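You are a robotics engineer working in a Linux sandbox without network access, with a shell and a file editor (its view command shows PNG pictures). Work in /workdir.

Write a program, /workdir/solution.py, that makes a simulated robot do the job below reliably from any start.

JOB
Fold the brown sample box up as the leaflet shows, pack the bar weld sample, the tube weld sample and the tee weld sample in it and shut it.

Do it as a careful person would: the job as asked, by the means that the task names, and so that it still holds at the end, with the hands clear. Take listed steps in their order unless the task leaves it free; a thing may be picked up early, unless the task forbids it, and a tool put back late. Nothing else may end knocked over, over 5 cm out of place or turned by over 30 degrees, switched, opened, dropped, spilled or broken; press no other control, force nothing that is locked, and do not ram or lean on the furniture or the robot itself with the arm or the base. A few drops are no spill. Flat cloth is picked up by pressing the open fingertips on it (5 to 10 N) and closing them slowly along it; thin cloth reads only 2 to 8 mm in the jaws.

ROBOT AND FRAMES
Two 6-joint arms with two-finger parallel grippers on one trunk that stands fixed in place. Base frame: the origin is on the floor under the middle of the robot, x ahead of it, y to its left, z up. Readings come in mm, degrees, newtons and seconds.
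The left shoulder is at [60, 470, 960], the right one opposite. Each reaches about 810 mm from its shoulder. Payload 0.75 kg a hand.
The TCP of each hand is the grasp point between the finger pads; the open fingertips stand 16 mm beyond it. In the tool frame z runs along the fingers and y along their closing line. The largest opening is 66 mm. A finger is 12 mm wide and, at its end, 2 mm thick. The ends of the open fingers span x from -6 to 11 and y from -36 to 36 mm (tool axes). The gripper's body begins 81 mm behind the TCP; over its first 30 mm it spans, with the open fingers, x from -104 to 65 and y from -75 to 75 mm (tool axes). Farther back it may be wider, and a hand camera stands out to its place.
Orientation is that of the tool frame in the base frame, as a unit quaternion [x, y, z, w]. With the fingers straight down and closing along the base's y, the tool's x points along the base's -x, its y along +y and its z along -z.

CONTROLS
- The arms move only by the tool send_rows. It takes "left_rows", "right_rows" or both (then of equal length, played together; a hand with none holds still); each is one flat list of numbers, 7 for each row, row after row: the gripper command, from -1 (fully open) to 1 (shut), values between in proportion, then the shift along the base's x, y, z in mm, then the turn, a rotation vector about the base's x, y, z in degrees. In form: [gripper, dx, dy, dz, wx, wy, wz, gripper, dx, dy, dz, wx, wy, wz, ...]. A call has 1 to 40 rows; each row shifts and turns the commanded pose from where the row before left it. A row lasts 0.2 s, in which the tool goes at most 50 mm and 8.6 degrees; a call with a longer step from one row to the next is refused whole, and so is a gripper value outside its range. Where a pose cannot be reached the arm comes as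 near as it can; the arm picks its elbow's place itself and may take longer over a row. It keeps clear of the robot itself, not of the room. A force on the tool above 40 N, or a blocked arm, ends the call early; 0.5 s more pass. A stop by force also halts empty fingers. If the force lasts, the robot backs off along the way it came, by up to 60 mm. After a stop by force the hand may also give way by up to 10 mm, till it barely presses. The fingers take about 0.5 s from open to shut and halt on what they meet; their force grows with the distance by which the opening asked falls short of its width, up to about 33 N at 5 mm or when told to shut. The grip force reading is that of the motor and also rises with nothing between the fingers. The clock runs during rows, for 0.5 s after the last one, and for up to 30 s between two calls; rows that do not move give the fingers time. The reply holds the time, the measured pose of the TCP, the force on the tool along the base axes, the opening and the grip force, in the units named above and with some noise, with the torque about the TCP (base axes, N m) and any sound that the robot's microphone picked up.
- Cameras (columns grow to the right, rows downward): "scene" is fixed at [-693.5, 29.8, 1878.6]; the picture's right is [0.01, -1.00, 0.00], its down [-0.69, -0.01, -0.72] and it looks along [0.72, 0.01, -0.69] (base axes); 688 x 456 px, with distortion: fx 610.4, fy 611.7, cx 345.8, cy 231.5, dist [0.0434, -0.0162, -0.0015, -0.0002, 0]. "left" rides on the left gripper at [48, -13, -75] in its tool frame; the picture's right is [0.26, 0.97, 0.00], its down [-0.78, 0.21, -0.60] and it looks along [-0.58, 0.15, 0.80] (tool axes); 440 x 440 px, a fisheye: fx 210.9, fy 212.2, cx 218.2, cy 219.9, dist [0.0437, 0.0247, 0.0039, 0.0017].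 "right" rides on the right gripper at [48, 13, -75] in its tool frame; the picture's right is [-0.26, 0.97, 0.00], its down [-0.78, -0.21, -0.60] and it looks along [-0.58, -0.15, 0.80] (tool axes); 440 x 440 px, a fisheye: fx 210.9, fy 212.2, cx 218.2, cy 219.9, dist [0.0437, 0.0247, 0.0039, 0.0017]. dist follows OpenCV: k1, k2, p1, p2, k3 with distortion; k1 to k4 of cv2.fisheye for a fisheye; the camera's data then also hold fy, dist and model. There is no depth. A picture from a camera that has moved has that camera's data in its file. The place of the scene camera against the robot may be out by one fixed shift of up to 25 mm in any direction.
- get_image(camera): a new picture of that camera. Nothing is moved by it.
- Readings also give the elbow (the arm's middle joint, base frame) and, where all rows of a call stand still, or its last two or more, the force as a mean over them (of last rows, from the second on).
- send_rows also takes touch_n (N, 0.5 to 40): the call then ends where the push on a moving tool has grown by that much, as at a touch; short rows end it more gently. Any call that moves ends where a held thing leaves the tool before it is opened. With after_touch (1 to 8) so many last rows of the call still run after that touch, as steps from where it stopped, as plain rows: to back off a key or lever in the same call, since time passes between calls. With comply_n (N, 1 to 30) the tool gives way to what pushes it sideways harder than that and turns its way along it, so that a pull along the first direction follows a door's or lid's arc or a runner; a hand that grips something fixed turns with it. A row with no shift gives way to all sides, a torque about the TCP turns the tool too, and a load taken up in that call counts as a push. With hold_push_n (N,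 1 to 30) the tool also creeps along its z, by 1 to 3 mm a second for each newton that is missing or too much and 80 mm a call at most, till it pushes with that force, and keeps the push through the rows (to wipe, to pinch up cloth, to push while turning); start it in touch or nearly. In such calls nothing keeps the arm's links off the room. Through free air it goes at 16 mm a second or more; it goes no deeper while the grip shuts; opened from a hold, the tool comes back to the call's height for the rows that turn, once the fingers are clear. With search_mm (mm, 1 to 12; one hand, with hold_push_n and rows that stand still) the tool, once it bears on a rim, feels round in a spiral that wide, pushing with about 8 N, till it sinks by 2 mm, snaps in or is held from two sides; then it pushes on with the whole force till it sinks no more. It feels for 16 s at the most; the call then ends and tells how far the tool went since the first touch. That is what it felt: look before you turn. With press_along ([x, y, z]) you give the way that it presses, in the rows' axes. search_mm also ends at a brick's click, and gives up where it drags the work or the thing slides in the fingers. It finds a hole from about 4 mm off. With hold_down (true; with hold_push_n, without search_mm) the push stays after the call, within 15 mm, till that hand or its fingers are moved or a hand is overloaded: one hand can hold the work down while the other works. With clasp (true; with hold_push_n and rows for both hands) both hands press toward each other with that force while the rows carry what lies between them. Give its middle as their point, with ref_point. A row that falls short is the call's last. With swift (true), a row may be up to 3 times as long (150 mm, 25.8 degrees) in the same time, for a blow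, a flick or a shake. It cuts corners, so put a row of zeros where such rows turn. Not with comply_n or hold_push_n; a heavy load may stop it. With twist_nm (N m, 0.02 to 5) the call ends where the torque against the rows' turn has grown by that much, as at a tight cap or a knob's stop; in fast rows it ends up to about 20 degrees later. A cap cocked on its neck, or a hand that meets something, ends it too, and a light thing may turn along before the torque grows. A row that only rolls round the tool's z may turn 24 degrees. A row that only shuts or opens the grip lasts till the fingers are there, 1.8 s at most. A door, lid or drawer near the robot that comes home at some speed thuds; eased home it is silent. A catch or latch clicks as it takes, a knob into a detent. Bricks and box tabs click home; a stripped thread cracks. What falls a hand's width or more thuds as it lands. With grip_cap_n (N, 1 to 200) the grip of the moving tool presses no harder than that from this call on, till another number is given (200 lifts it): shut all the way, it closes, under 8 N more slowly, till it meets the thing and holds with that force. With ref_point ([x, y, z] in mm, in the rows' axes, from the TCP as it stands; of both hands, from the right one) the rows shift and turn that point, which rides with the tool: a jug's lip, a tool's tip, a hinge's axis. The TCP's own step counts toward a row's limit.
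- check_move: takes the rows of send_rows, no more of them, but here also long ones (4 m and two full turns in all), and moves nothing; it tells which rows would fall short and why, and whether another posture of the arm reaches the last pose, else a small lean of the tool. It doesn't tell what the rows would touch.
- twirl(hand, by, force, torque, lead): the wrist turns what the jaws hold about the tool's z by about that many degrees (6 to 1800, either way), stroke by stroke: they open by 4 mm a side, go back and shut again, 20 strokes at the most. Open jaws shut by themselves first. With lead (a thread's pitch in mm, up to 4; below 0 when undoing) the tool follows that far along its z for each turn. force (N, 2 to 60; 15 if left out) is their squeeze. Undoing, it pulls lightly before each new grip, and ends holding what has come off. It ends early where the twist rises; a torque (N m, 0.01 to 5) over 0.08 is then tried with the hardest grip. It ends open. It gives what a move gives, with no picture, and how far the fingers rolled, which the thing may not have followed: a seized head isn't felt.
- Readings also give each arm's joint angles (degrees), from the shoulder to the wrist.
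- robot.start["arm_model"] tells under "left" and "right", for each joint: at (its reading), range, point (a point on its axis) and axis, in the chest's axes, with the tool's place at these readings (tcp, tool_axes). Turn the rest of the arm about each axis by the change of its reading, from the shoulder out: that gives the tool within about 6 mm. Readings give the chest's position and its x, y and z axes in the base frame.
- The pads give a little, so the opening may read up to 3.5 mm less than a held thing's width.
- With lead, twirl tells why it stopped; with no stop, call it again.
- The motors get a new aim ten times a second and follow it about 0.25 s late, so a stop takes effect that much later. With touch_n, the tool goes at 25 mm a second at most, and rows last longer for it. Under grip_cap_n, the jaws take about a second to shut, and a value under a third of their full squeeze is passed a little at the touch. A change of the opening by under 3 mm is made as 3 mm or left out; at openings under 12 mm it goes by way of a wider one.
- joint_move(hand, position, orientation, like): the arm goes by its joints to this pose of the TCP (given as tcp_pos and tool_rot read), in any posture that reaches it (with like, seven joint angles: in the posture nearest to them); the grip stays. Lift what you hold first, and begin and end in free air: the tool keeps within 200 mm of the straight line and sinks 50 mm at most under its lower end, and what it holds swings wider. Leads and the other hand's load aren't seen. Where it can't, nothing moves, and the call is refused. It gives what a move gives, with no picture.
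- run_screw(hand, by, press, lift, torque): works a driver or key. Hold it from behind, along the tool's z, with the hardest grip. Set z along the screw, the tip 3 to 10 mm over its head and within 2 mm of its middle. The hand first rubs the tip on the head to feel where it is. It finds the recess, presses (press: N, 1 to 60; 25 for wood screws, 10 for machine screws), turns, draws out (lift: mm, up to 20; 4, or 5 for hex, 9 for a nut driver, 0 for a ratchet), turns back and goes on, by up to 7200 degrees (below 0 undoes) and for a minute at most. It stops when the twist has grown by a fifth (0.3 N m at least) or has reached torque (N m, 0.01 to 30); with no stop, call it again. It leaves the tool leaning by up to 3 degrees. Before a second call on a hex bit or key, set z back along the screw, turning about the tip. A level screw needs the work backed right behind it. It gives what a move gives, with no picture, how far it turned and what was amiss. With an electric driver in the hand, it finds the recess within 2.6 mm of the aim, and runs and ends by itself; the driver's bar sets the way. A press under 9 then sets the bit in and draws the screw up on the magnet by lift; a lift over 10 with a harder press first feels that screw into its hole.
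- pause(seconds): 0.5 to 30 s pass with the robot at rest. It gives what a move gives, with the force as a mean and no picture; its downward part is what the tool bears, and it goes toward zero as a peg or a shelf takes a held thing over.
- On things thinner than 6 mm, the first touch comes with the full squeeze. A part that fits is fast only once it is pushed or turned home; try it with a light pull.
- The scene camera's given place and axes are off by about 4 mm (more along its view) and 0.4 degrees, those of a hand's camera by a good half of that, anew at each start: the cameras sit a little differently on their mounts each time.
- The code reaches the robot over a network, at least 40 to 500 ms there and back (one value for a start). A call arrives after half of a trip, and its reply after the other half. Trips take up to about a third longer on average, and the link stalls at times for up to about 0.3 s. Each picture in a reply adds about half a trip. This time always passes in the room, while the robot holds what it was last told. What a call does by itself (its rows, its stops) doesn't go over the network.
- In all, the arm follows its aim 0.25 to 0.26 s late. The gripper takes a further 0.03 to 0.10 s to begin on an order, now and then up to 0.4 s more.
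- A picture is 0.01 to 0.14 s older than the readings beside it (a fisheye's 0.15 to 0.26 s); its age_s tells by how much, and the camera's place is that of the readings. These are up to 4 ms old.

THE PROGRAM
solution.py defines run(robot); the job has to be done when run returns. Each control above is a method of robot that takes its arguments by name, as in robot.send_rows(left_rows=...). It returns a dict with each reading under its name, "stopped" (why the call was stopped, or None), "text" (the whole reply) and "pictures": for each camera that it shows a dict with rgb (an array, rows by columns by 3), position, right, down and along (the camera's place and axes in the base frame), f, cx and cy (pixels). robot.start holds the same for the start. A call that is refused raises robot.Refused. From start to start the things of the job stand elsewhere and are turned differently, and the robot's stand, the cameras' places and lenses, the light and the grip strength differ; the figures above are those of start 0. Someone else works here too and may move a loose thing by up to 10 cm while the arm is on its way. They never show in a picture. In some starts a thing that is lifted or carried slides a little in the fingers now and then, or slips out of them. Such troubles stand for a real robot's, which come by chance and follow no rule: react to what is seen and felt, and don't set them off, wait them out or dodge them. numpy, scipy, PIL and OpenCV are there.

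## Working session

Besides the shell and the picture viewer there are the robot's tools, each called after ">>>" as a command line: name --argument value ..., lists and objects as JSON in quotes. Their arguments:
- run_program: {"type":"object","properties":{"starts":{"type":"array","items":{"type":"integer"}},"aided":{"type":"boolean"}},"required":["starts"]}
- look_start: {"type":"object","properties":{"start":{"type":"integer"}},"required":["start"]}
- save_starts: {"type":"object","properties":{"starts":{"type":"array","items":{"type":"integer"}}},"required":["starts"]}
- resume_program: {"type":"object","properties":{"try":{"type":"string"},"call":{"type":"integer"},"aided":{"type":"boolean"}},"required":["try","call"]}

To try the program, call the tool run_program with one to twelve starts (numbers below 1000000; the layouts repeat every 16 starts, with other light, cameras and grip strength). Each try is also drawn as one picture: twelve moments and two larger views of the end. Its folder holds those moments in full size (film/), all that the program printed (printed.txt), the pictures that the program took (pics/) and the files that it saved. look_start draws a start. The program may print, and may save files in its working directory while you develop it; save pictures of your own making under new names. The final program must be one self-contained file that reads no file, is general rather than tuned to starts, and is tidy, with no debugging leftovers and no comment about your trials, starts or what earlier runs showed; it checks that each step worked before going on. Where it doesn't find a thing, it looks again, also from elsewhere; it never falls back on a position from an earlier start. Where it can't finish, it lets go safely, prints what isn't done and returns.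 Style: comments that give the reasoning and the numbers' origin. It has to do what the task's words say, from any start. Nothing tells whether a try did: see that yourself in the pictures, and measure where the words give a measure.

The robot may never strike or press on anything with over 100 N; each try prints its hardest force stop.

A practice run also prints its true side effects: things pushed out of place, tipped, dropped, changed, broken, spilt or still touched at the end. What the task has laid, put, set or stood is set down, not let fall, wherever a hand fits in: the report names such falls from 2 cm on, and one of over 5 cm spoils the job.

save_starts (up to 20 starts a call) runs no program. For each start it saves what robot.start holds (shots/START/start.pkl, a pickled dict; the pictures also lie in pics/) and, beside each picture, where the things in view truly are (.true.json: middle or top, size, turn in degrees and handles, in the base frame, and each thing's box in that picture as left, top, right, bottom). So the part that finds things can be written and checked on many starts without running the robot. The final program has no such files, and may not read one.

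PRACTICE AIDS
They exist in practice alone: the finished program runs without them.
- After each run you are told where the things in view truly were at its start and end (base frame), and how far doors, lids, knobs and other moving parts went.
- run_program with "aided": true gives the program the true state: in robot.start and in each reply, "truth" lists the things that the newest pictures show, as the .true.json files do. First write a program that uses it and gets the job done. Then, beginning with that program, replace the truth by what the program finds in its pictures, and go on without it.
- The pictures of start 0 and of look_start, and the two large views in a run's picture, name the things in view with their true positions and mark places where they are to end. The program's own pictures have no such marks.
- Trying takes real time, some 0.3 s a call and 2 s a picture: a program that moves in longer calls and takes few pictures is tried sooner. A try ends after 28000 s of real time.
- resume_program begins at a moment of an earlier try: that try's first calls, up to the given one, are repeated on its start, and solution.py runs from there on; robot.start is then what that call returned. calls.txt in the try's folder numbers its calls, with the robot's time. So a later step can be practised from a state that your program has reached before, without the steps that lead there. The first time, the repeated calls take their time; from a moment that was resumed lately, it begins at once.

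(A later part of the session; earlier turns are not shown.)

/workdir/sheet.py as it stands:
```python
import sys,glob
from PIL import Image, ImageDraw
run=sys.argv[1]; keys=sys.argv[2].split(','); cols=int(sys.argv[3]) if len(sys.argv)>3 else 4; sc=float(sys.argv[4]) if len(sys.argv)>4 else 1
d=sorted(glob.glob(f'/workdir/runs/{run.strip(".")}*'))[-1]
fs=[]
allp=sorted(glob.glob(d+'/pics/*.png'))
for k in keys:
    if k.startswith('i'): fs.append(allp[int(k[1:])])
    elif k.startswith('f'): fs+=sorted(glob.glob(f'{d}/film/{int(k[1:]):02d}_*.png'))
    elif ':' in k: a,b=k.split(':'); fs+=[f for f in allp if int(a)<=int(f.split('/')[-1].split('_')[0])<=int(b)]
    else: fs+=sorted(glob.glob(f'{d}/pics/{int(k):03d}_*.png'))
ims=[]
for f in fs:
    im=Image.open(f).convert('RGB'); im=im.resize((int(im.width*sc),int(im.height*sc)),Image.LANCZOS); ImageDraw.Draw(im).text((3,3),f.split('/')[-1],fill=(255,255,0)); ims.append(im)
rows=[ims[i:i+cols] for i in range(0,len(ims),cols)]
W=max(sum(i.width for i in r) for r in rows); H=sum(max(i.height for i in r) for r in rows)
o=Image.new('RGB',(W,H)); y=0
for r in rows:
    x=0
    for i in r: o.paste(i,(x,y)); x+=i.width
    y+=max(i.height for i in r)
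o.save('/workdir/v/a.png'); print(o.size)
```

```bash
cd /workdir; ./o | sed 's/gap 66.1 | //'; python3 sheet.py . i-4,i-3,i-2,i-1 2
```

```text
37 l aim [296.5 105.4 761.5] err [15.7  4.6 -0.3] [-0.2 -1.   1.2] F [-2.6, 1.7, -4.2] box [431, 48, 741] -1 t0 
38 l aim [300.8 105.3 768.8] err [13.   2.2  1.1] [-0.6 -1.1  0.7] F [2.3, -4.0, -5.9] box [431, 47, 741] -1 t0 
39 l aim [306.2 105.2 775.3] err [ 7.4  1.7 -0.3] [ 0.  -0.5  0.6] F [0.1, -0.6, -4.8] box [431, 47, 741] -1 t0 
40 l aim [322.  104.9 770. ] err [5.4 2.1 0.6] [-0.2 -0.3  0.3] F [-7.7, 7.9, 3.6] box [431, 47, 741] -1 t0 
41 l aim [332.  104.7 770. ] err [ 6.7  1.8 -0.1] [-0.3 -0.3  0.3] F [-6.7, 8.2, 1.7] box [431, 47, 741] -1 t0 
42 l aim [339.  104.6 770. ] err [ 6.2  2.2 -0.5] [-0.4 -0.4  0.2] F [-7.1, 8.7, 2.3] box [431, 47, 741] -1 t0 
43 PIC left box [431, 47, 741] -1 t0 
44 PIC scene box [431, 47, 741] -1 t0 
45 l aim [282.  105.6 770. ] err [ 1.1  0.4 -2.2] [ 0.2 -0.  -0.1] F [7.0, -8.5, -5.9] box [431, 47, 741] -1 t0 
46 l aim [312.  105.1 755. ] err [-1.3 -1.6 -2.1] [0.1 0.2 0. ] F [-6.3, 7.5, 2.5] box [431, 47, 741] -1 t0 
47 l aim [339.  104.6 770. ] err [ 4.2  1.5 -0.7] [-0.1 -0.1  0.4] F [-8.1, 8.1, 2.3] box [431, 47, 741] -1 t0 
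48 l aim [352.  104.4 770. ] err [ 6.8  1.8 -1. ] [-0.2 -0.4  0.6] F [-7.3, 7.9, 2.0] box [431, 47, 741] -1 t0 
49 l aim [339.  104.6 770. ] err [-1.4 -1.1 -0.9] [ 0.2 -0.2 -0.1] F [7.4, -9.6, -5.1] box [431, 47, 741] -1 t0 
50 l aim [292.  105.4 765. ] err [-0.3 -1.8 -1.1] [ 0.2 -0.1 -0.1] F [5.8, -8.8, -5.2] box [431, 47, 741] -1 t0 
51 l aim [312.  105.1 755. ] err [-1.3 -1.6 -1.8] [ 0.2 -0.2 -0.1] F [-6.8, 8.6, 2.8] box [431, 47, 741] -1 t0 
52 l aim [339.  104.6 770. ] err [ 3.8 -0.5 -1.9] [-0.3 -0.3  0.4] F [-8.0, 7.7, 3.0] box [431, 47, 741] -1 t0 
53 l aim [362.  104.2 770. ] err [ 6.5  2.  -1.4] [-0.2 -0.3  0.4] F [-8.1, 8.8, 1.1] box [431, 47, 741] -1 t0 
54 l aim [339.  104.6 770. ] err [ 0.1  0.2 -1.4] [ 0.2  0.1 -0.2] F [8.3, -9.5, -4.8] box [431, 47, 741] -1 t0 
55 l aim [292.  105.4 765. ] err [-0.9  0.1 -0.8] [0.2 0.  0. ] F [7.0, -9.2, -5.7] box [431, 47, 741] -1 t0 
56 l aim [312.  105.1 755. ] err [-2.5  0.9 -2. ] [ 0.3  0.1 -0.1] F [-6.6, 7.8, 3.0] box [431, 47, 741] -1 t0 
57 l aim [339.  104.6 770. ] err [ 3.1  1.5 -0.1] [-0.  -0.3  0.3] F [-7.3, 8.4, 2.0] box [431, 47, 741] -1 t0 
58 l aim [372. 104. 770.] err [ 6.7  3.2 -1.3] [-0.2 -0.6  0.6] F [-8.7, 9.5, 1.7] box [431, 47, 741] -1 t0 
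59 l aim [339.  104.6 770. ] err [-0.4  1.2 -1.5] [ 0.3 -0.2 -0.1] F [8.5, -9.6, -5.5] box [431, 47, 741] -1 t0 
60 l aim [292.  105.4 765. ] err [-0.7 -2.  -1.4] [-0.  -0.   0.2] F [6.3, -8.4, -5.2] box [431, 47, 741] -1 t0 
61 l aim [292.  105.4 765. ] err [-1.  -2.  -0.4] [-0.  -0.   0.2] F [5.21, -8.34, -5.0] box [431, 47, 741] -1 t0 
62 PIC left box [431, 47, 741] -1 t0 
63 PIC scene box [431, 47, 741] -1 t0 
(1128, 912)
```

View /workdir/v/a.png

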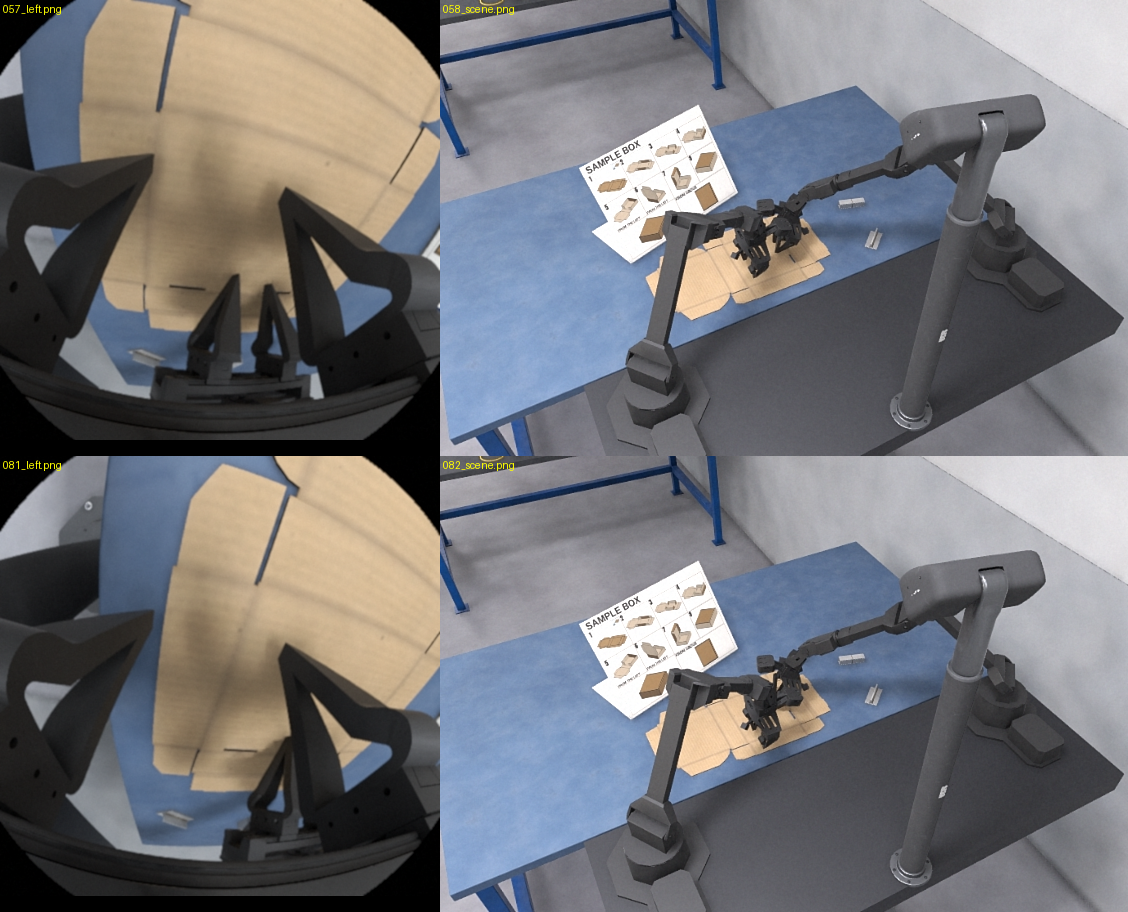

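```bash
cd /workdir; ls; cat lib.py; cat kin.py
```

```text
__pycache__
an1.py
an2.py
an3.py
an4.py
dev.py
exp.py
kin.py
lib.py
o
pics
runs
sheet.py
shots
solution.py
start0
v
import numpy as np, json, pickle, glob
from scipy.spatial.transform import Rotation as Rot
from kin import *
np.set_printoptions(suppress=True,precision=1,linewidth=200)
A=lambda *a: np.array(a,float)
rad=np.radians; deg=np.degrees
def unit(v): v=np.asarray(v,float); return v/np.linalg.norm(v)
def frame(z,y):
    z=unit(z); y=np.asarray(y,float); y=unit(y-z*(y@z)); return np.column_stack([np.cross(y,z),y,z])
def rv(ax,a): return Rot.from_rotvec(unit(ax)*a,degrees=True).as_matrix()
def rz(a): return rv([0,0,1],a)
def rvec(R): return Rot.from_matrix(R).as_rotvec(degrees=True)
X,Y,Z=np.eye(3)
DOWN=np.diag([-1.,1,-1])
_f=open('out.txt','w')
def print(*a): _f.write(' '.join(str(x) for x in a)+'\n'); _f.flush()
D0=rad([.28,0,.15,.22,.05,.3]); D1=rad([0,.09,.06,0,.1,0]); SAG=rad([0,.11,.17,0,.06,0])
KP=A(80,240,220,50,55,20)
OFFS={1:{'left':rad([.65,-.34,.38,-1.53,-.71,-.46]),'right':rad([.97,.02,.1,-2.31,-1.49,-1.93])}}
class Arm:
    def __init__(s,h,offs): s.h=h; s.offs=offs; s.lead=np.zeros(6); s.bias=np.zeros(6); s.gap=66; s.F=np.zeros(3); s.flip=False
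class Bot:
    def __init__(s,robot,start=1,resume=None):
        s.r=robot; s.last=robot.start; s.T={}; s.n=0; s.H={}; s.L=[]; s.P=[]
        if resume:
            H=pickle.load(open(glob.glob(f'/workdir/runs/{resume[0]}*/hist.pkl')[0],'rb')); s.H={n:v for n,v in H.items() if n<=resume[1]}
            s.a,s.T,last=pickle.loads(s.H[max(s.H)]); s.n=resume[1]; s.last={**last,**s.last}; s.note(robot.start); return
        s.note(robot.start); s.a={h:Arm(h,OFFS[start][h]) for h in SH}
        for h,a in s.a.items():
            p=np.array(s.last[h+'_tcp_pos'])+[0,0,10]; a.cmd=(p,DOWN)
            s.last=robot.joint_move(hand=h,position=p.tolist(),orientation=[0,1,0,0]); s.n+=1; a.q=s.q(h); a.lead=np.zeros(6)
        s.save()
    def save(s):
        s.H[s.n]=pickle.dumps((s.a,s.T,{k:v for k,v in s.last.items() if k!='pictures'})); pickle.dump(s.H,open('hist.pkl','wb')); pickle.dump((s.r.start,s.L,s.P),open('log.pkl','wb'))
    def note(s,r):
        for t in r.get('truth') or []: s.T[t['name'].replace('brown sample box ','').replace('brown sample ','')]=t
    def q(s,h):
        q=ik(h,np.array(s.last[h+'_tcp_pos']),Rot.from_quat(s.last[h+'_tool_rot']).as_matrix(),s.a[h].flip); return (qread(h,s.last) if q is None else q)+s.a[h].offs
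    def pose(s,h,pt=(0,0,16)): p,R=fk(h,s.q(h)); return p+R@pt,R
    def angles(s):
        ab=lambda n:''.join(w[0] for w in n.split()) if ' ' in n else n
        b=s.T['box']; return f"box {[int(v) for v in b['centre']]} {b['yaw']:.0f} t{b['tilt']} "+' '.join(f"{ab(n)}={t['now']:.0f}" for n,t in s.T.items() if 'now' in t and abs(t['now'])>0.5)
    def box(s):
        b=s.T['box']; R=rz(b['yaw']); o=A(*b['centre'][:2],740); return (lambda *p:o+R@A(*p)),R
    def pic(s,c):
        r=s.r.get_image(camera=c); s.n+=1; s.note(r); s.P.append((s.n,c,r['pictures'][c],{k:v for k,v in s.last.items() if k!='pictures'},dict(s.T))); s.save(); print(s.n,'PIC',c,s.angles()); return r['pictures'][c]
    def rows(s,h,wps,pt=(0,0,16),step=25,astep=5,gap=None,F=None):
        """wps: (point position, rotation[, gap[, force]]); pt: the tool point that follows them"""
        a=s.a[h]; pt=np.array(pt,float); out=[]
        if gap is not None: a.gap=gap
        for w in wps:
            p0,R0=fk(h,a.q); p0=p0+R0@pt; p,R=np.array(w[0],float),(R0 if w[1] is None else w[1]); g0=a.gap; F0=a.F
            g1=w[2] if len(w)>2 and w[2] is not None else g0; F1=np.array(w[3] if len(w)>3 else (F if F is not None else [0,0,0]),float)
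            v=rvec(R@R0.T); n=int(max(1,np.ceil(np.linalg.norm(p-p0)/step),np.ceil(np.linalg.norm(v)/astep)))
            for t in np.arange(1,n+1)/n:
                Rt=Rot.from_rotvec(v*t,degrees=True).as_matrix()@R0; pp=p0+(p-p0)*t; q=ik(h,pp-Rt@pt,Rt,a.flip)
                if q is None or q[1]>rad(70) or abs(q[5])>rad(175) or abs(q[3])>rad(175) or q[4]>rad(126): raise RuntimeError(f'unreachable {h} {pp} {None if q is None else deg(q)}')
                a.F=F0+(F1-F0)*t; a.gap=g0+(g1-g0)*t; out+=s.aim(a,q,pt)
        return out
    def aim(s,a,q,pt,dq=None):
        h=a.h; g=grav(h,q); a.lead=np.clip(a.lead+(q-a.q if dq is None else dq)/rad(.1),-1,1); a.q=q
        _,R,ax,P=fk(h,q,True); tau=np.cross(ax,(_+R@pt-P)/1000)@a.F
        p,R=fk(h,q-a.offs-SAG*g+a.lead*(D0+D1*abs(g))+a.bias+tau/KP); d=np.r_[p-a.cmd[0],rvec(R@a.cmd[1].T)]; a.cmd=(p,R)
        n=int(max(1,np.ceil(np.linalg.norm(d[:3])/49),np.ceil(np.linalg.norm(d[3:])/8.5)))
        return [[np.clip(1-a.gap/33,-1,1),*(d/n)]]*n
    def send(s,rows,still=1,**kw):
        n=max(len(v) for v in rows.values())+still
        rows={h:v+[[np.clip(1-s.a[h].gap/33,-1,1),0,0,0,0,0,0]]*(n-len(v)) for h,v in rows.items()}
        for i in range(0,n,40):
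            r=s.r.send_rows(**{h+'_rows':[float(x) for q in v[i:i+40] for x in q] for h,v in rows.items()},**kw); s.n+=1; s.last=r; s.note(r)
            s.L.append((s.n,{h:np.array(v[i:i+40]) for h,v in rows.items()},kw,{k:v for k,v in r.items() if k!='truth'},{h:(a.cmd,a.q) for h,a in s.a.items()}))
            if r['stopped']: print('STOP',r['stopped']); break
        return r
    def say(s,h,pt):
        p,R=fk(h,s.a[h].q); t,Rt=s.pose(h,pt); r=s.last
        print(s.n,h[0],'aim',p+R@pt,'err',t-p-R@pt,rvec(Rt@R.T),'F',r.get(h+'_mean force',r[h+'_wrist_force']),'gap',r[h+'_finger_gap'],*[f'{k}={v}' for k,v in r.items() if 'sound' in k or 'heard' in k or 'micro' in k],'|',s.angles()); s.save()
    def path(s,h,wps,pt=(0,0,16),step=25,astep=5,gap=None,F=None,still=1,fix=0,**kw):
        r=s.send({h:s.rows(h,wps,pt,step,astep,gap,F)},still,**kw); a=s.a[h]
        for i in range(fix):
            e=a.q-s.q(h)
            if np.linalg.norm(jac(h,a.q,16)[:3]@e)<.8: break
            a.bias=a.bias+e*.8; r=s.send({h:s.aim(a,a.q,np.array(pt,float),e*.5)})
        s.say(h,np.array(pt,float)); return r
    def go(s,h,t,R=None,**kw): return s.path(h,[(t,R)],**kw)
    def slow(s,h,t,R=None,n=10,pt=(0,0,16),F=None,gap=None,still=1,**kw):
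        a=s.a[h]; c0=a.cmd; g0=a.gap; s.rows(h,[(t,R,gap)],pt,999,999,None,F); d=np.r_[a.cmd[0]-c0[0],rvec(a.cmd[1]@c0[1].T)]/n
        r=s.send({h:[[np.clip(1-(g0+(a.gap-g0)*(i+1)/n)/33,-1,1),*d] for i in range(n)]},still,**kw); s.say(h,np.array(pt,float)); return r
import numpy as np
from scipy.spatial.transform import Rotation as Rot
UP,FORE,HAND,KINK=305.85,300.0,200.0,np.radians(11.23)
SH={'left':np.array([60,470,960.]),'right':np.array([60,-470,960.])}
SG={'left':-1,'right':1}
def Rx(a): c,s=np.cos(a),np.sin(a); return np.array([[1,0,0],[0,c,-s],[0,s,c]])
def Ry(a): c,s=np.cos(a),np.sin(a); return np.array([[c,0,s],[0,1,0],[-s,0,c]])
def Rz(a): c,s=np.cos(a),np.sin(a); return np.array([[c,-s,0],[s,c,0],[0,0,1]])
# q (rad), right-arm sign convention for both: heading, shoulder, elbow, roll, pitch, spin
def fk(h,q,full=False):
    R1=Rz(q[0]); e=SH[h]+R1@Ry(q[1]+KINK)@[0,0,UP]; R3=R1@Ry(q[1]+q[2]); w=e+R3[:,2]*FORE
    R4=R3@Rz(q[3]); R5=R4@Ry(q[4]); R=R5@Rz(q[5]); p=w+R[:,2]*HAND
    if not full: return p,R
    ax=np.array([[0,0,1],R1[:,1],R1[:,1],R3[:,2],R4[:,1],R[:,2]]); pt=np.array([SH[h],SH[h],e,w,w,w])
    return p,R,ax,pt
def jac(h,q,tip=0):
    p,R,ax,pt=fk(h,q,True); return np.vstack([np.cross(ax,p+tip*R[:,2]-pt).T,ax.T])
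def ik(h,p,R,flip=False):
    d=p-R[:,2]*HAND-SH[h]; r=np.hypot(d[0],d[1]); D=np.linalg.norm(d)
    c=(UP**2+D*D-FORE**2)/(2*UP*D)
    if abs(c)>1: return None
    a=np.arctan2(r,d[2])-np.arccos(c); f=np.arctan2(r-UP*np.sin(a),d[2]-UP*np.cos(a)); hd=np.arctan2(d[1],d[0])
    M=(Rz(hd)@Ry(f)).T@R; s=-1 if flip else 1
    return np.array([hd,a-KINK,f-a+KINK,np.arctan2(s*M[1,2],s*M[0,2]),s*np.arccos(np.clip(M[2,2],-1,1)),np.arctan2(s*M[2,1],-s*M[2,0])])
def qread(h,r):
    q=np.radians(np.delete(r[h+'_joint angles'],2)); q[[0,3,5]]*=SG[h]; return q
def grav(h,q):
    p,R,ax,pt=fk(h,q,True); e,w=pt[2],pt[3]; t=np.zeros(6)
    for j0,c,m in ((1,(pt[0]+e)/2+(e-pt[0])*0.18,0.8),(2,(e+w)/2,0.85),(5,w+R[:,2]*100-R[:,0]*10,0.8)):
        for j in range(j0+1): t[j]+=ax[j]@np.cross((c-pt[j])/1000,[0,0,-9.81*m])
    return t
```

```bash
cd /workdir; cat exp.py; cat sheet.py; cat solution.py; ls runs; cat shots/1/pics/000_scene.true.json | head -150
```

```text
from lib import *
def run(robot):
    b=Bot(robot,resume=('011',36)); B,R=b.box(); t=5
    Rl=R@frame([np.sin(rad(t)),0,-np.cos(rad(t))],[1,0,0]); pt=(2,-33,16)
    for a,F in ((25,7),(35,5),(45,3)):
        c,s=np.cos(rad(a)),np.sin(rad(a))
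        b.slow('left',B(-91.5-48.5*c,55,1+48.5*s),Rl,pt=pt,F=[F*c+2*s,0,-F*s+3*c],n=3)
    for x in (-110,-100,-93):
        b.slow('left',B(x,55,30),Rl,pt=pt,F=[3,0,0],n=4)
    b.pic('left'); b.pic('scene')
    b.go('left',B(-150,55,30),Rl,pt=pt,step=8)
    for x in (-80,-70,-60):
        b.go('left',B(-120,55,15),Rl,pt=pt,step=8)
        b.go('left',B(-93,55,30),Rl,pt=pt,step=8,F=[2,0,0])
        b.go('left',B(x,55,30),Rl,pt=pt,step=8,F=[3,0,0])
        b.go('left',B(-93,55,30),Rl,pt=pt,step=8)
        b.go('left',B(-140,55,25),Rl,pt=pt,step=8)
    b.go('left',B(-140,55,25),Rl,pt=pt,still=25)
    b.pic('left'); b.pic('scene')
import sys,glob
from PIL import Image, ImageDraw
run=sys.argv[1]; keys=sys.argv[2].split(','); cols=int(sys.argv[3]) if len(sys.argv)>3 else 4; sc=float(sys.argv[4]) if len(sys.argv)>4 else 1
d=sorted(glob.glob(f'/workdir/runs/{run.strip(".")}*'))[-1]
fs=[]
allp=sorted(glob.glob(d+'/pics/*.png'))
for k in keys:
    if k.startswith('i'): fs.append(allp[int(k[1:])])
    elif k.startswith('f'): fs+=sorted(glob.glob(f'{d}/film/{int(k[1:]):02d}_*.png'))
    elif ':' in k: a,b=k.split(':'); fs+=[f for f in allp if int(a)<=int(f.split('/')[-1].split('_')[0])<=int(b)]
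    else: fs+=sorted(glob.glob(f'{d}/pics/{int(k):03d}_*.png'))
ims=[]
for f in fs:
    im=Image.open(f).convert('RGB'); im=im.resize((int(im.width*sc),int(im.height*sc)),Image.LANCZOS); ImageDraw.Draw(im).text((3,3),f.split('/')[-1],fill=(255,255,0)); ims.append(im)
rows=[ims[i:i+cols] for i in range(0,len(ims),cols)]
W=max(sum(i.width for i in r) for r in rows); H=sum(max(i.height for i in r) for r in rows)
o=Image.new('RGB',(W,H)); y=0
for r in rows:
    x=0
    for i in r: o.paste(i,(x,y)); x+=i.width
    y+=max(i.height for i in r)
o.save('/workdir/v/a.png'); print(o.size)
import sys,traceback; sys.path.insert(0,'/workdir')
def run(robot):
    import lib
    try:
        import exp; exp.run(robot)
    except Exception: lib.print(traceback.format_exc()[-700:])
002_start2
003_start1
004_start1
005_start1
006_start1
007_start1
008_start1
009_start1
010_start1
011_start1
012_start1
{"time_s": 0.0, "things": [{"name": "brown sample box", "centre": [388.0, 59.0, 741.0], "size": [183.0, 163.0, 3.0], "yaw": 1.0, "tilt": 0, "foot_top_z": [740.0, 743.0], "box": [284, 237, 365, 300]}, {"name": "bar weld sample", "centre": [589.0, -182.0, 748.0], "size": [70.0, 25.0, 16.0], "yaw": -49.0, "tilt": 0, "foot_top_z": [740.0, 756.0], "box": [356, 189, 367, 208]}, {"name": "brown sample box inside", "top": [388.0, 60.0, 743.0], "size": [156.0, 126.0], "yaw": 1.0}, {"name": "tube weld sample", "centre": [497.0, -300.0, 750.0], "size": [80.0, 20.0, 20.0], "yaw": -108.0, "tilt": 0, "foot_top_z": [740.0, 760.0], "box": [398, 197, 425, 209]}, {"name": "tee weld sample", "centre": [334.0, -276.0, 750.0], "size": [70.0, 36.0, 20.0], "yaw": -48.0, "tilt": 0, "foot_top_z": [740.0, 760.0], "box": [425, 228, 443, 250]}, {"name": "brown sample box left side", "centre": [272.0, 57.0, 741.0], "moves":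 "turns", "axis": [-0.02, 1.0, 0.0], "pivot": [296.0, 57.0, 741.0], "now": 0.0, "shut_open": [90.0, 0.0], "box": [313, 278, 373, 312]}, {"name": "brown sample box left front ear", "centre": [274.0, -51.0, 741.0], "handles": [[284.0, -73.0, 741.0]], "moves": "turns", "axis": [-1.0, -0.02, 0.0], "pivot": [273.0, -21.0, 741.0], "now": -0.0, "shut_open": [90.0, 0.0], "box": [365, 271, 389, 289]}, {"name": "brown sample box front wall", "centre": [390.0, -47.0, 741.0], "moves": "turns", "axis": [-1.0, -0.02, 0.0], "pivot": [389.0, -23.0, 741.0], "now": -0.0, "shut_open": [90.0, 0.0], "box": [334, 231, 380, 278]}, {"name": "brown sample box wall top", "centre": [390.0, -75.0, 741.0], "moves": "turns", "axis": [-1.0, -0.02, 0.0], "pivot": [390.0, -71.0, 741.0], "now": -0.0, "shut_open": [90.0, 0.0], "box": [349, 231, 382, 271]}, {"name": "brown sample box inner wall", "centre": [390.0, -101.0, 741.0], "handles": [[391.0, -117.0, 741.0]], "moves": "turns", "axis": [-1.0, -0.02, 0.0], "pivot": [390.0, -78.0, 741.0], "now": 0.0, "shut_open": [90.0, 0.0], "box": [351, 227, 395, 271]}, {"name": "brown sample box left back ear", "centre": [271.0, 162.0, 741.0], "handles": [[280.0, 183.0, 741.0]], "moves": "turns", "axis": [1.0, 0.02, 0.0], "pivot": [270.0, 135.0, 741.0], "now": 0.0, "shut_open": [90.0, 0.0], "box": [295, 300, 321, 317]}, {"name": "brown sample box back wall", "centre": [386.0, 164.0, 741.0], "moves": "turns", "axis": [1.0, 0.02, 0.0], "pivot": [387.0, 140.0, 741.0], "now": -0.0, "shut_open": [90.0, 0.0], "box": [269, 257, 312, 307]}, {"name": "brown sample box right side", "centre": [504.0, 60.0, 741.0], "moves": "turns", "axis": [0.02, -1.0, 0.0], "pivot": [479.0, 60.0, 741.0], "now": 0.0, "shut_open": [90.0, 0.0], "box": [282, 228, 334, 256]}, {"name": "brown sample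 box right front ear", "centre": [505.0, -47.0, 741.0], "handles": [[501.0, -70.0, 741.0]], "moves": "turns", "axis": [-1.0, -0.02, 0.0], "pivot": [505.0, -18.0, 741.0], "now": -0.0, "shut_open": [90.0, 0.0], "box": [327, 223, 351, 237]}, {"name": "brown sample box left lid wing", "centre": [279.0, 266.0, 741.0], "handles": [[265.0, 277.0, 741.0]], "moves": "turns", "axis": [-0.02, 1.0, 0.0], "pivot": [298.0, 264.0, 741.0], "now": 0.0, "shut_open": [90.0, 0.0], "box": [245, 307, 295, 336]}, {"name": "brown sample box right back ear", "centre": [502.0, 166.0, 741.0], "handles": [[497.0, 186.0, 741.0]], "moves": "turns", "axis": [1.0, 0.02, 0.0], "pivot": [503.0, 139.0, 741.0], "now": 0.0, "shut_open": [90.0, 0.0], "box": [264, 250, 285, 262]}]}
```

```bash
cd /workdir; ls start0 start0/pics pics v; ls runs/012_start1 runs/012_start1/*/; cat runs/011_start1/out.txt | tail -30; cat runs/012_start1/out.txt
```

```text
pics:

start0:
pics

start0/pics:
000_left.json
000_left.png
000_right.json
000_right.png
000_scene.json
000_scene.png

v:
a.png
l0.png
left0.png
left1.png
right0.png
right1.png
scene0.png
scene1.png
scene2.png
scene3.png
runs/012_start1:
calls.txt
film
film.png
hist.pkl
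log.pkl
out.txt
pics
printed.txt
solution.py

runs/012_start1/film/:
00_15s.png
01_27s.png
02_32s.png
03_43s.png
04_49s.png
05_61s.png
06_67s.png
07_75s.png
08_81s.png
09_94s.png
10_102s.png
11_102s.png

runs/012_start1/pics/:
057_left.json
057_left.png
058_scene.json
058_scene.png
081_left.json
081_left.png
082_scene.json
082_scene.png
53 l aim [277.  104.7 765. ] err [-0.2 -1.4 -1.2] [ 0.4  0.1 -0.1] F [6.2, -8.5, -6.2] gap 66.1 | box [437, 45, 741] -3 t0 ls=1
--- tilt 40 F 2 n 3
54 l aim [294.1 107.6 760. ] err [-1.  -2.   0.6] [ 0.   0.1 -0.1] F [0.9, -1.9, 3.7] gap 66.1 | box [437, 45, 741] -3 t0 ls=1
55 l aim [296.1 107.5 744. ] err [-1.2  0.5 -0.9] [ 0.7  0.  -0. ] F [-3.0, 6.9, 5.3] gap 66.1 | box [437, 45, 741] -3 t0 ls=1
56 l aim [298.1 107.4 741. ] err [-2.9 -0.1  1.2] [ 0.4 -0.   0.1] F [-7.5, 12.1, 15.1] gap 65.5 | box [437, 45, 741] -3 t0 ls=1
57 l aim [300.1 107.3 741. ] err [3.9 2.2 1.5] [ 0.6 -0.1  0.3] F [-5.9, 8.4, 3.9] gap 66.1 | box [437, 45, 741] -3 t0 
58 l aim [300.1 107.3 741. ] err [3.7 0.2 2.1] [ 0.4 -0.3  0.3] F [-3.3, 6.4, 3.6] gap 66.1 | box [437, 45, 741] -3 t0 
59 l aim [300.5 107.2 747.7] err [ 3.7 -0.3  1.2] [ 0.3 -0.4  0.6] F [1.3, -6.5, -7.4] gap 66.1 | box [437, 45, 741] -3 t0 
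60 l aim [303.  107.1 757.6] err [ 1.8  0.5 -0.2] [0.4 0.1 0.6] F [-1.1, 0.5, -6.6] gap 66.1 | box [437, 45, 741] -3 t0 
61 l aim [285.1 108.  765. ] err [ 1.1 -1.5 -1.5] [0.1 0.3 0.3] F [3.8, -7.8, -6.6] gap 66.1 | box [437, 45, 741] -3 t0 
--- tilt 40 F 6 n 3
62 l aim [294.1 107.6 760. ] err [ 0.5  0.1 -1.7] [0.3 0.1 0.2] F [-3.6, 6.4, 3.8] gap 66.1 | box [437, 45, 741] -3 t0 
63 l aim [296.1 107.5 744. ] err [-0.2 -0.1 -1.6] [0.4 0.1 0.1] F [-3.5, 7.3, 6.4] gap 66.1 | box [437, 45, 741] -3 t0 
64 l aim [298.1 107.4 741. ] err [-1.6 -1.   1.2] [ 0.4 -0.   0.2] F [-6.8, 11.8, 13.3] gap 65.5 | box [437, 45, 741] -3 t0 
65 l aim [300.1 107.3 741. ] err [5.7 0.9 1.5] [ 0.7 -0.6 -0. ] F [-9.1, 4.8, 5.9] gap 66.1 | box [439, 45, 741] -4 t0 
66 l aim [300.1 107.3 741. ] err [5.9 0.5 1.6] [ 0.6 -0.5  0.5] F [-6.5, 5.3, 1.5] gap 66.1 | box [439, 45, 741] -4 t0 
67 l aim [300.5 107.2 747.7] err [14.3  4.6  2.4] [ 0.2 -0.6  1.7] F [1.4, -4.1, -6.9] gap 66.1 | box [439, 45, 741] -4 t0 ls=1
68 l aim [303.  107.1 757.6] err [11.8  4.6  0.1] [ 0.5 -0.6  1.4] F [-1.1, -0.4, -7.4] gap 66.1 | box [439, 45, 741] -4 t0 ls=1
69 l aim [285.1 108.  765. ] err [ 0.9 -1.7 -0.9] [0.1 0.2 0.5] F [2.1, -7.2, -6.7] gap 66.1 | box [439, 45, 741] -4 t0 ls=1
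--- tilt -5 F 5 n 3
70 l aim [297.2 110.1 760. ] err [ 0.  -1.1 -1.2] [0.3 0.2 0.1] F [-6.8, 7.9, 2.1] gap 66.1 | box [439, 45, 741] -4 t0 ls=1
71 l aim [299.2 109.9 744. ] err [ 0.1 -0.9  5.7] [0.3 0.3 0.3] F [-10.9, 12.4, 15.7] gap 64.7 | box [439, 45, 741] -4 t0 ls=1
72 l aim [301.2 109.8 741. ] err [-1.4 -1.   8.6] [0.2 0.3 0.3] F [-12.6, 14.1, 23.2] gap 64.4 | box [439, 45, 741] -4 t0 ls=1
73 l aim [303.2 109.6 741. ] err [11.2 -4.5  7.4] [-0.9 -1.2  0.4] F [-9.7, 5.6, 8.3] gap 65.5 | box [441, 43, 741] -4 t0 ls=1
74 l aim [303.2 109.6 741. ] err [11.3 -4.5  7.4] [-0.9 -1.   0.4] F [-4.5, 2.6, 5.3] gap 65.5 | box [441, 43, 741] -4 t0 ls=1
75 l aim [303.6 109.6 747.7] err [14.7  0.8  1.7] [-0.3 -1.2  0.5] F [2.4, -3.0, -5.5] gap 66.1 | box [441, 43, 741] -4 t0 ls=1
76 l aim [306.1 109.4 757.6] err [13.   2.5 -0.2] [-0.1 -0.9  0.7] F [-1.3, 0.2, -4.9] gap 66.1 | box [441, 43, 741] -4 t0 ls=1
77 l aim [288.2 110.7 765. ] err [-0.2 -1.4  0.2] [ 0.3  0.  -0.1] F [7.2, -8.8, -4.4] gap 66.1 | box [441, 43, 741] -4 t0 ls=1
78 PIC left box [441, 43, 741] -4 t0 ls=1
79 PIC scene box [441, 43, 741] -4 t0 ls=1
37 l aim [296.5 105.4 761.5] err [15.7  4.6 -0.3] [-0.2 -1.   1.2] F [-2.6, 1.7, -4.2] gap 66.1 | box [431, 48, 741] -1 t0 
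38 l aim [300.8 105.3 768.8] err [13.   2.2  1.1] [-0.6 -1.1  0.7] F [2.3, -4.0, -5.9] gap 66.1 | box [431, 47, 741] -1 t0 
39 l aim [306.2 105.2 775.3] err [ 7.4  1.7 -0.3] [ 0.  -0.5  0.6] F [0.1, -0.6, -4.8] gap 66.1 | box [431, 47, 741] -1 t0 
40 l aim [322.  104.9 770. ] err [5.4 2.1 0.6] [-0.2 -0.3  0.3] F [-7.7, 7.9, 3.6] gap 66.1 | box [431, 47, 741] -1 t0 
41 l aim [332.  104.7 770. ] err [ 6.7  1.8 -0.1] [-0.3 -0.3  0.3] F [-6.7, 8.2, 1.7] gap 66.1 | box [431, 47, 741] -1 t0 
42 l aim [339.  104.6 770. ] err [ 6.2  2.2 -0.5] [-0.4 -0.4  0.2] F [-7.1, 8.7, 2.3] gap 66.1 | box [431, 47, 741] -1 t0 
43 PIC left box [431, 47, 741] -1 t0 
44 PIC scene box [431, 47, 741] -1 t0 
45 l aim [282.  105.6 770. ] err [ 1.1  0.4 -2.2] [ 0.2 -0.  -0.1] F [7.0, -8.5, -5.9] gap 66.1 | box [431, 47, 741] -1 t0 
46 l aim [312.  105.1 755. ] err [-1.3 -1.6 -2.1] [0.1 0.2 0. ] F [-6.3, 7.5, 2.5] gap 66.1 | box [431, 47, 741] -1 t0 
47 l aim [339.  104.6 770. ] err [ 4.2  1.5 -0.7] [-0.1 -0.1  0.4] F [-8.1, 8.1, 2.3] gap 66.1 | box [431, 47, 741] -1 t0 
48 l aim [352.  104.4 770. ] err [ 6.8  1.8 -1. ] [-0.2 -0.4  0.6] F [-7.3, 7.9, 2.0] gap 66.1 | box [431, 47, 741] -1 t0 
49 l aim [339.  104.6 770. ] err [-1.4 -1.1 -0.9] [ 0.2 -0.2 -0.1] F [7.4, -9.6, -5.1] gap 66.1 | box [431, 47, 741] -1 t0 
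50 l aim [292.  105.4 765. ] err [-0.3 -1.8 -1.1] [ 0.2 -0.1 -0.1] F [5.8, -8.8, -5.2] gap 66.1 | box [431, 47, 741] -1 t0 
51 l aim [312.  105.1 755. ] err [-1.3 -1.6 -1.8] [ 0.2 -0.2 -0.1] F [-6.8, 8.6, 2.8] gap 66.1 | box [431, 47, 741] -1 t0 
52 l aim [339.  104.6 770. ] err [ 3.8 -0.5 -1.9] [-0.3 -0.3  0.4] F [-8.0, 7.7, 3.0] gap 66.1 | box [431, 47, 741] -1 t0 
53 l aim [362.  104.2 770. ] err [ 6.5  2.  -1.4] [-0.2 -0.3  0.4] F [-8.1, 8.8, 1.1] gap 66.1 | box [431, 47, 741] -1 t0 
54 l aim [339.  104.6 770. ] err [ 0.1  0.2 -1.4] [ 0.2  0.1 -0.2] F [8.3, -9.5, -4.8] gap 66.1 | box [431, 47, 741] -1 t0 
55 l aim [292.  105.4 765. ] err [-0.9  0.1 -0.8] [0.2 0.  0. ] F [7.0, -9.2, -5.7] gap 66.1 | box [431, 47, 741] -1 t0 
56 l aim [312.  105.1 755. ] err [-2.5  0.9 -2. ] [ 0.3  0.1 -0.1] F [-6.6, 7.8, 3.0] gap 66.1 | box [431, 47, 741] -1 t0 
57 l aim [339.  104.6 770. ] err [ 3.1  1.5 -0.1] [-0.  -0.3  0.3] F [-7.3, 8.4, 2.0] gap 66.1 | box [431, 47, 741] -1 t0 
58 l aim [372. 104. 770.] err [ 6.7  3.2 -1.3] [-0.2 -0.6  0.6] F [-8.7, 9.5, 1.7] gap 66.1 | box [431, 47, 741] -1 t0 
59 l aim [339.  104.6 770. ] err [-0.4  1.2 -1.5] [ 0.3 -0.2 -0.1] F [8.5, -9.6, -5.5] gap 66.1 | box [431, 47, 741] -1 t0 
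60 l aim [292.  105.4 765. ] err [-0.7 -2.  -1.4] [-0.  -0.   0.2] F [6.3, -8.4, -5.2] gap 66.1 | box [431, 47, 741] -1 t0 
61 l aim [292.  105.4 765. ] err [-1.  -2.  -0.4] [-0.  -0.   0.2] F [5.21, -8.34, -5.0] gap 66.1 | box [431, 47, 741] -1 t0 
62 PIC left box [431, 47, 741] -1 t0 
63 PIC scene box [431, 47, 741] -1 t0 
```

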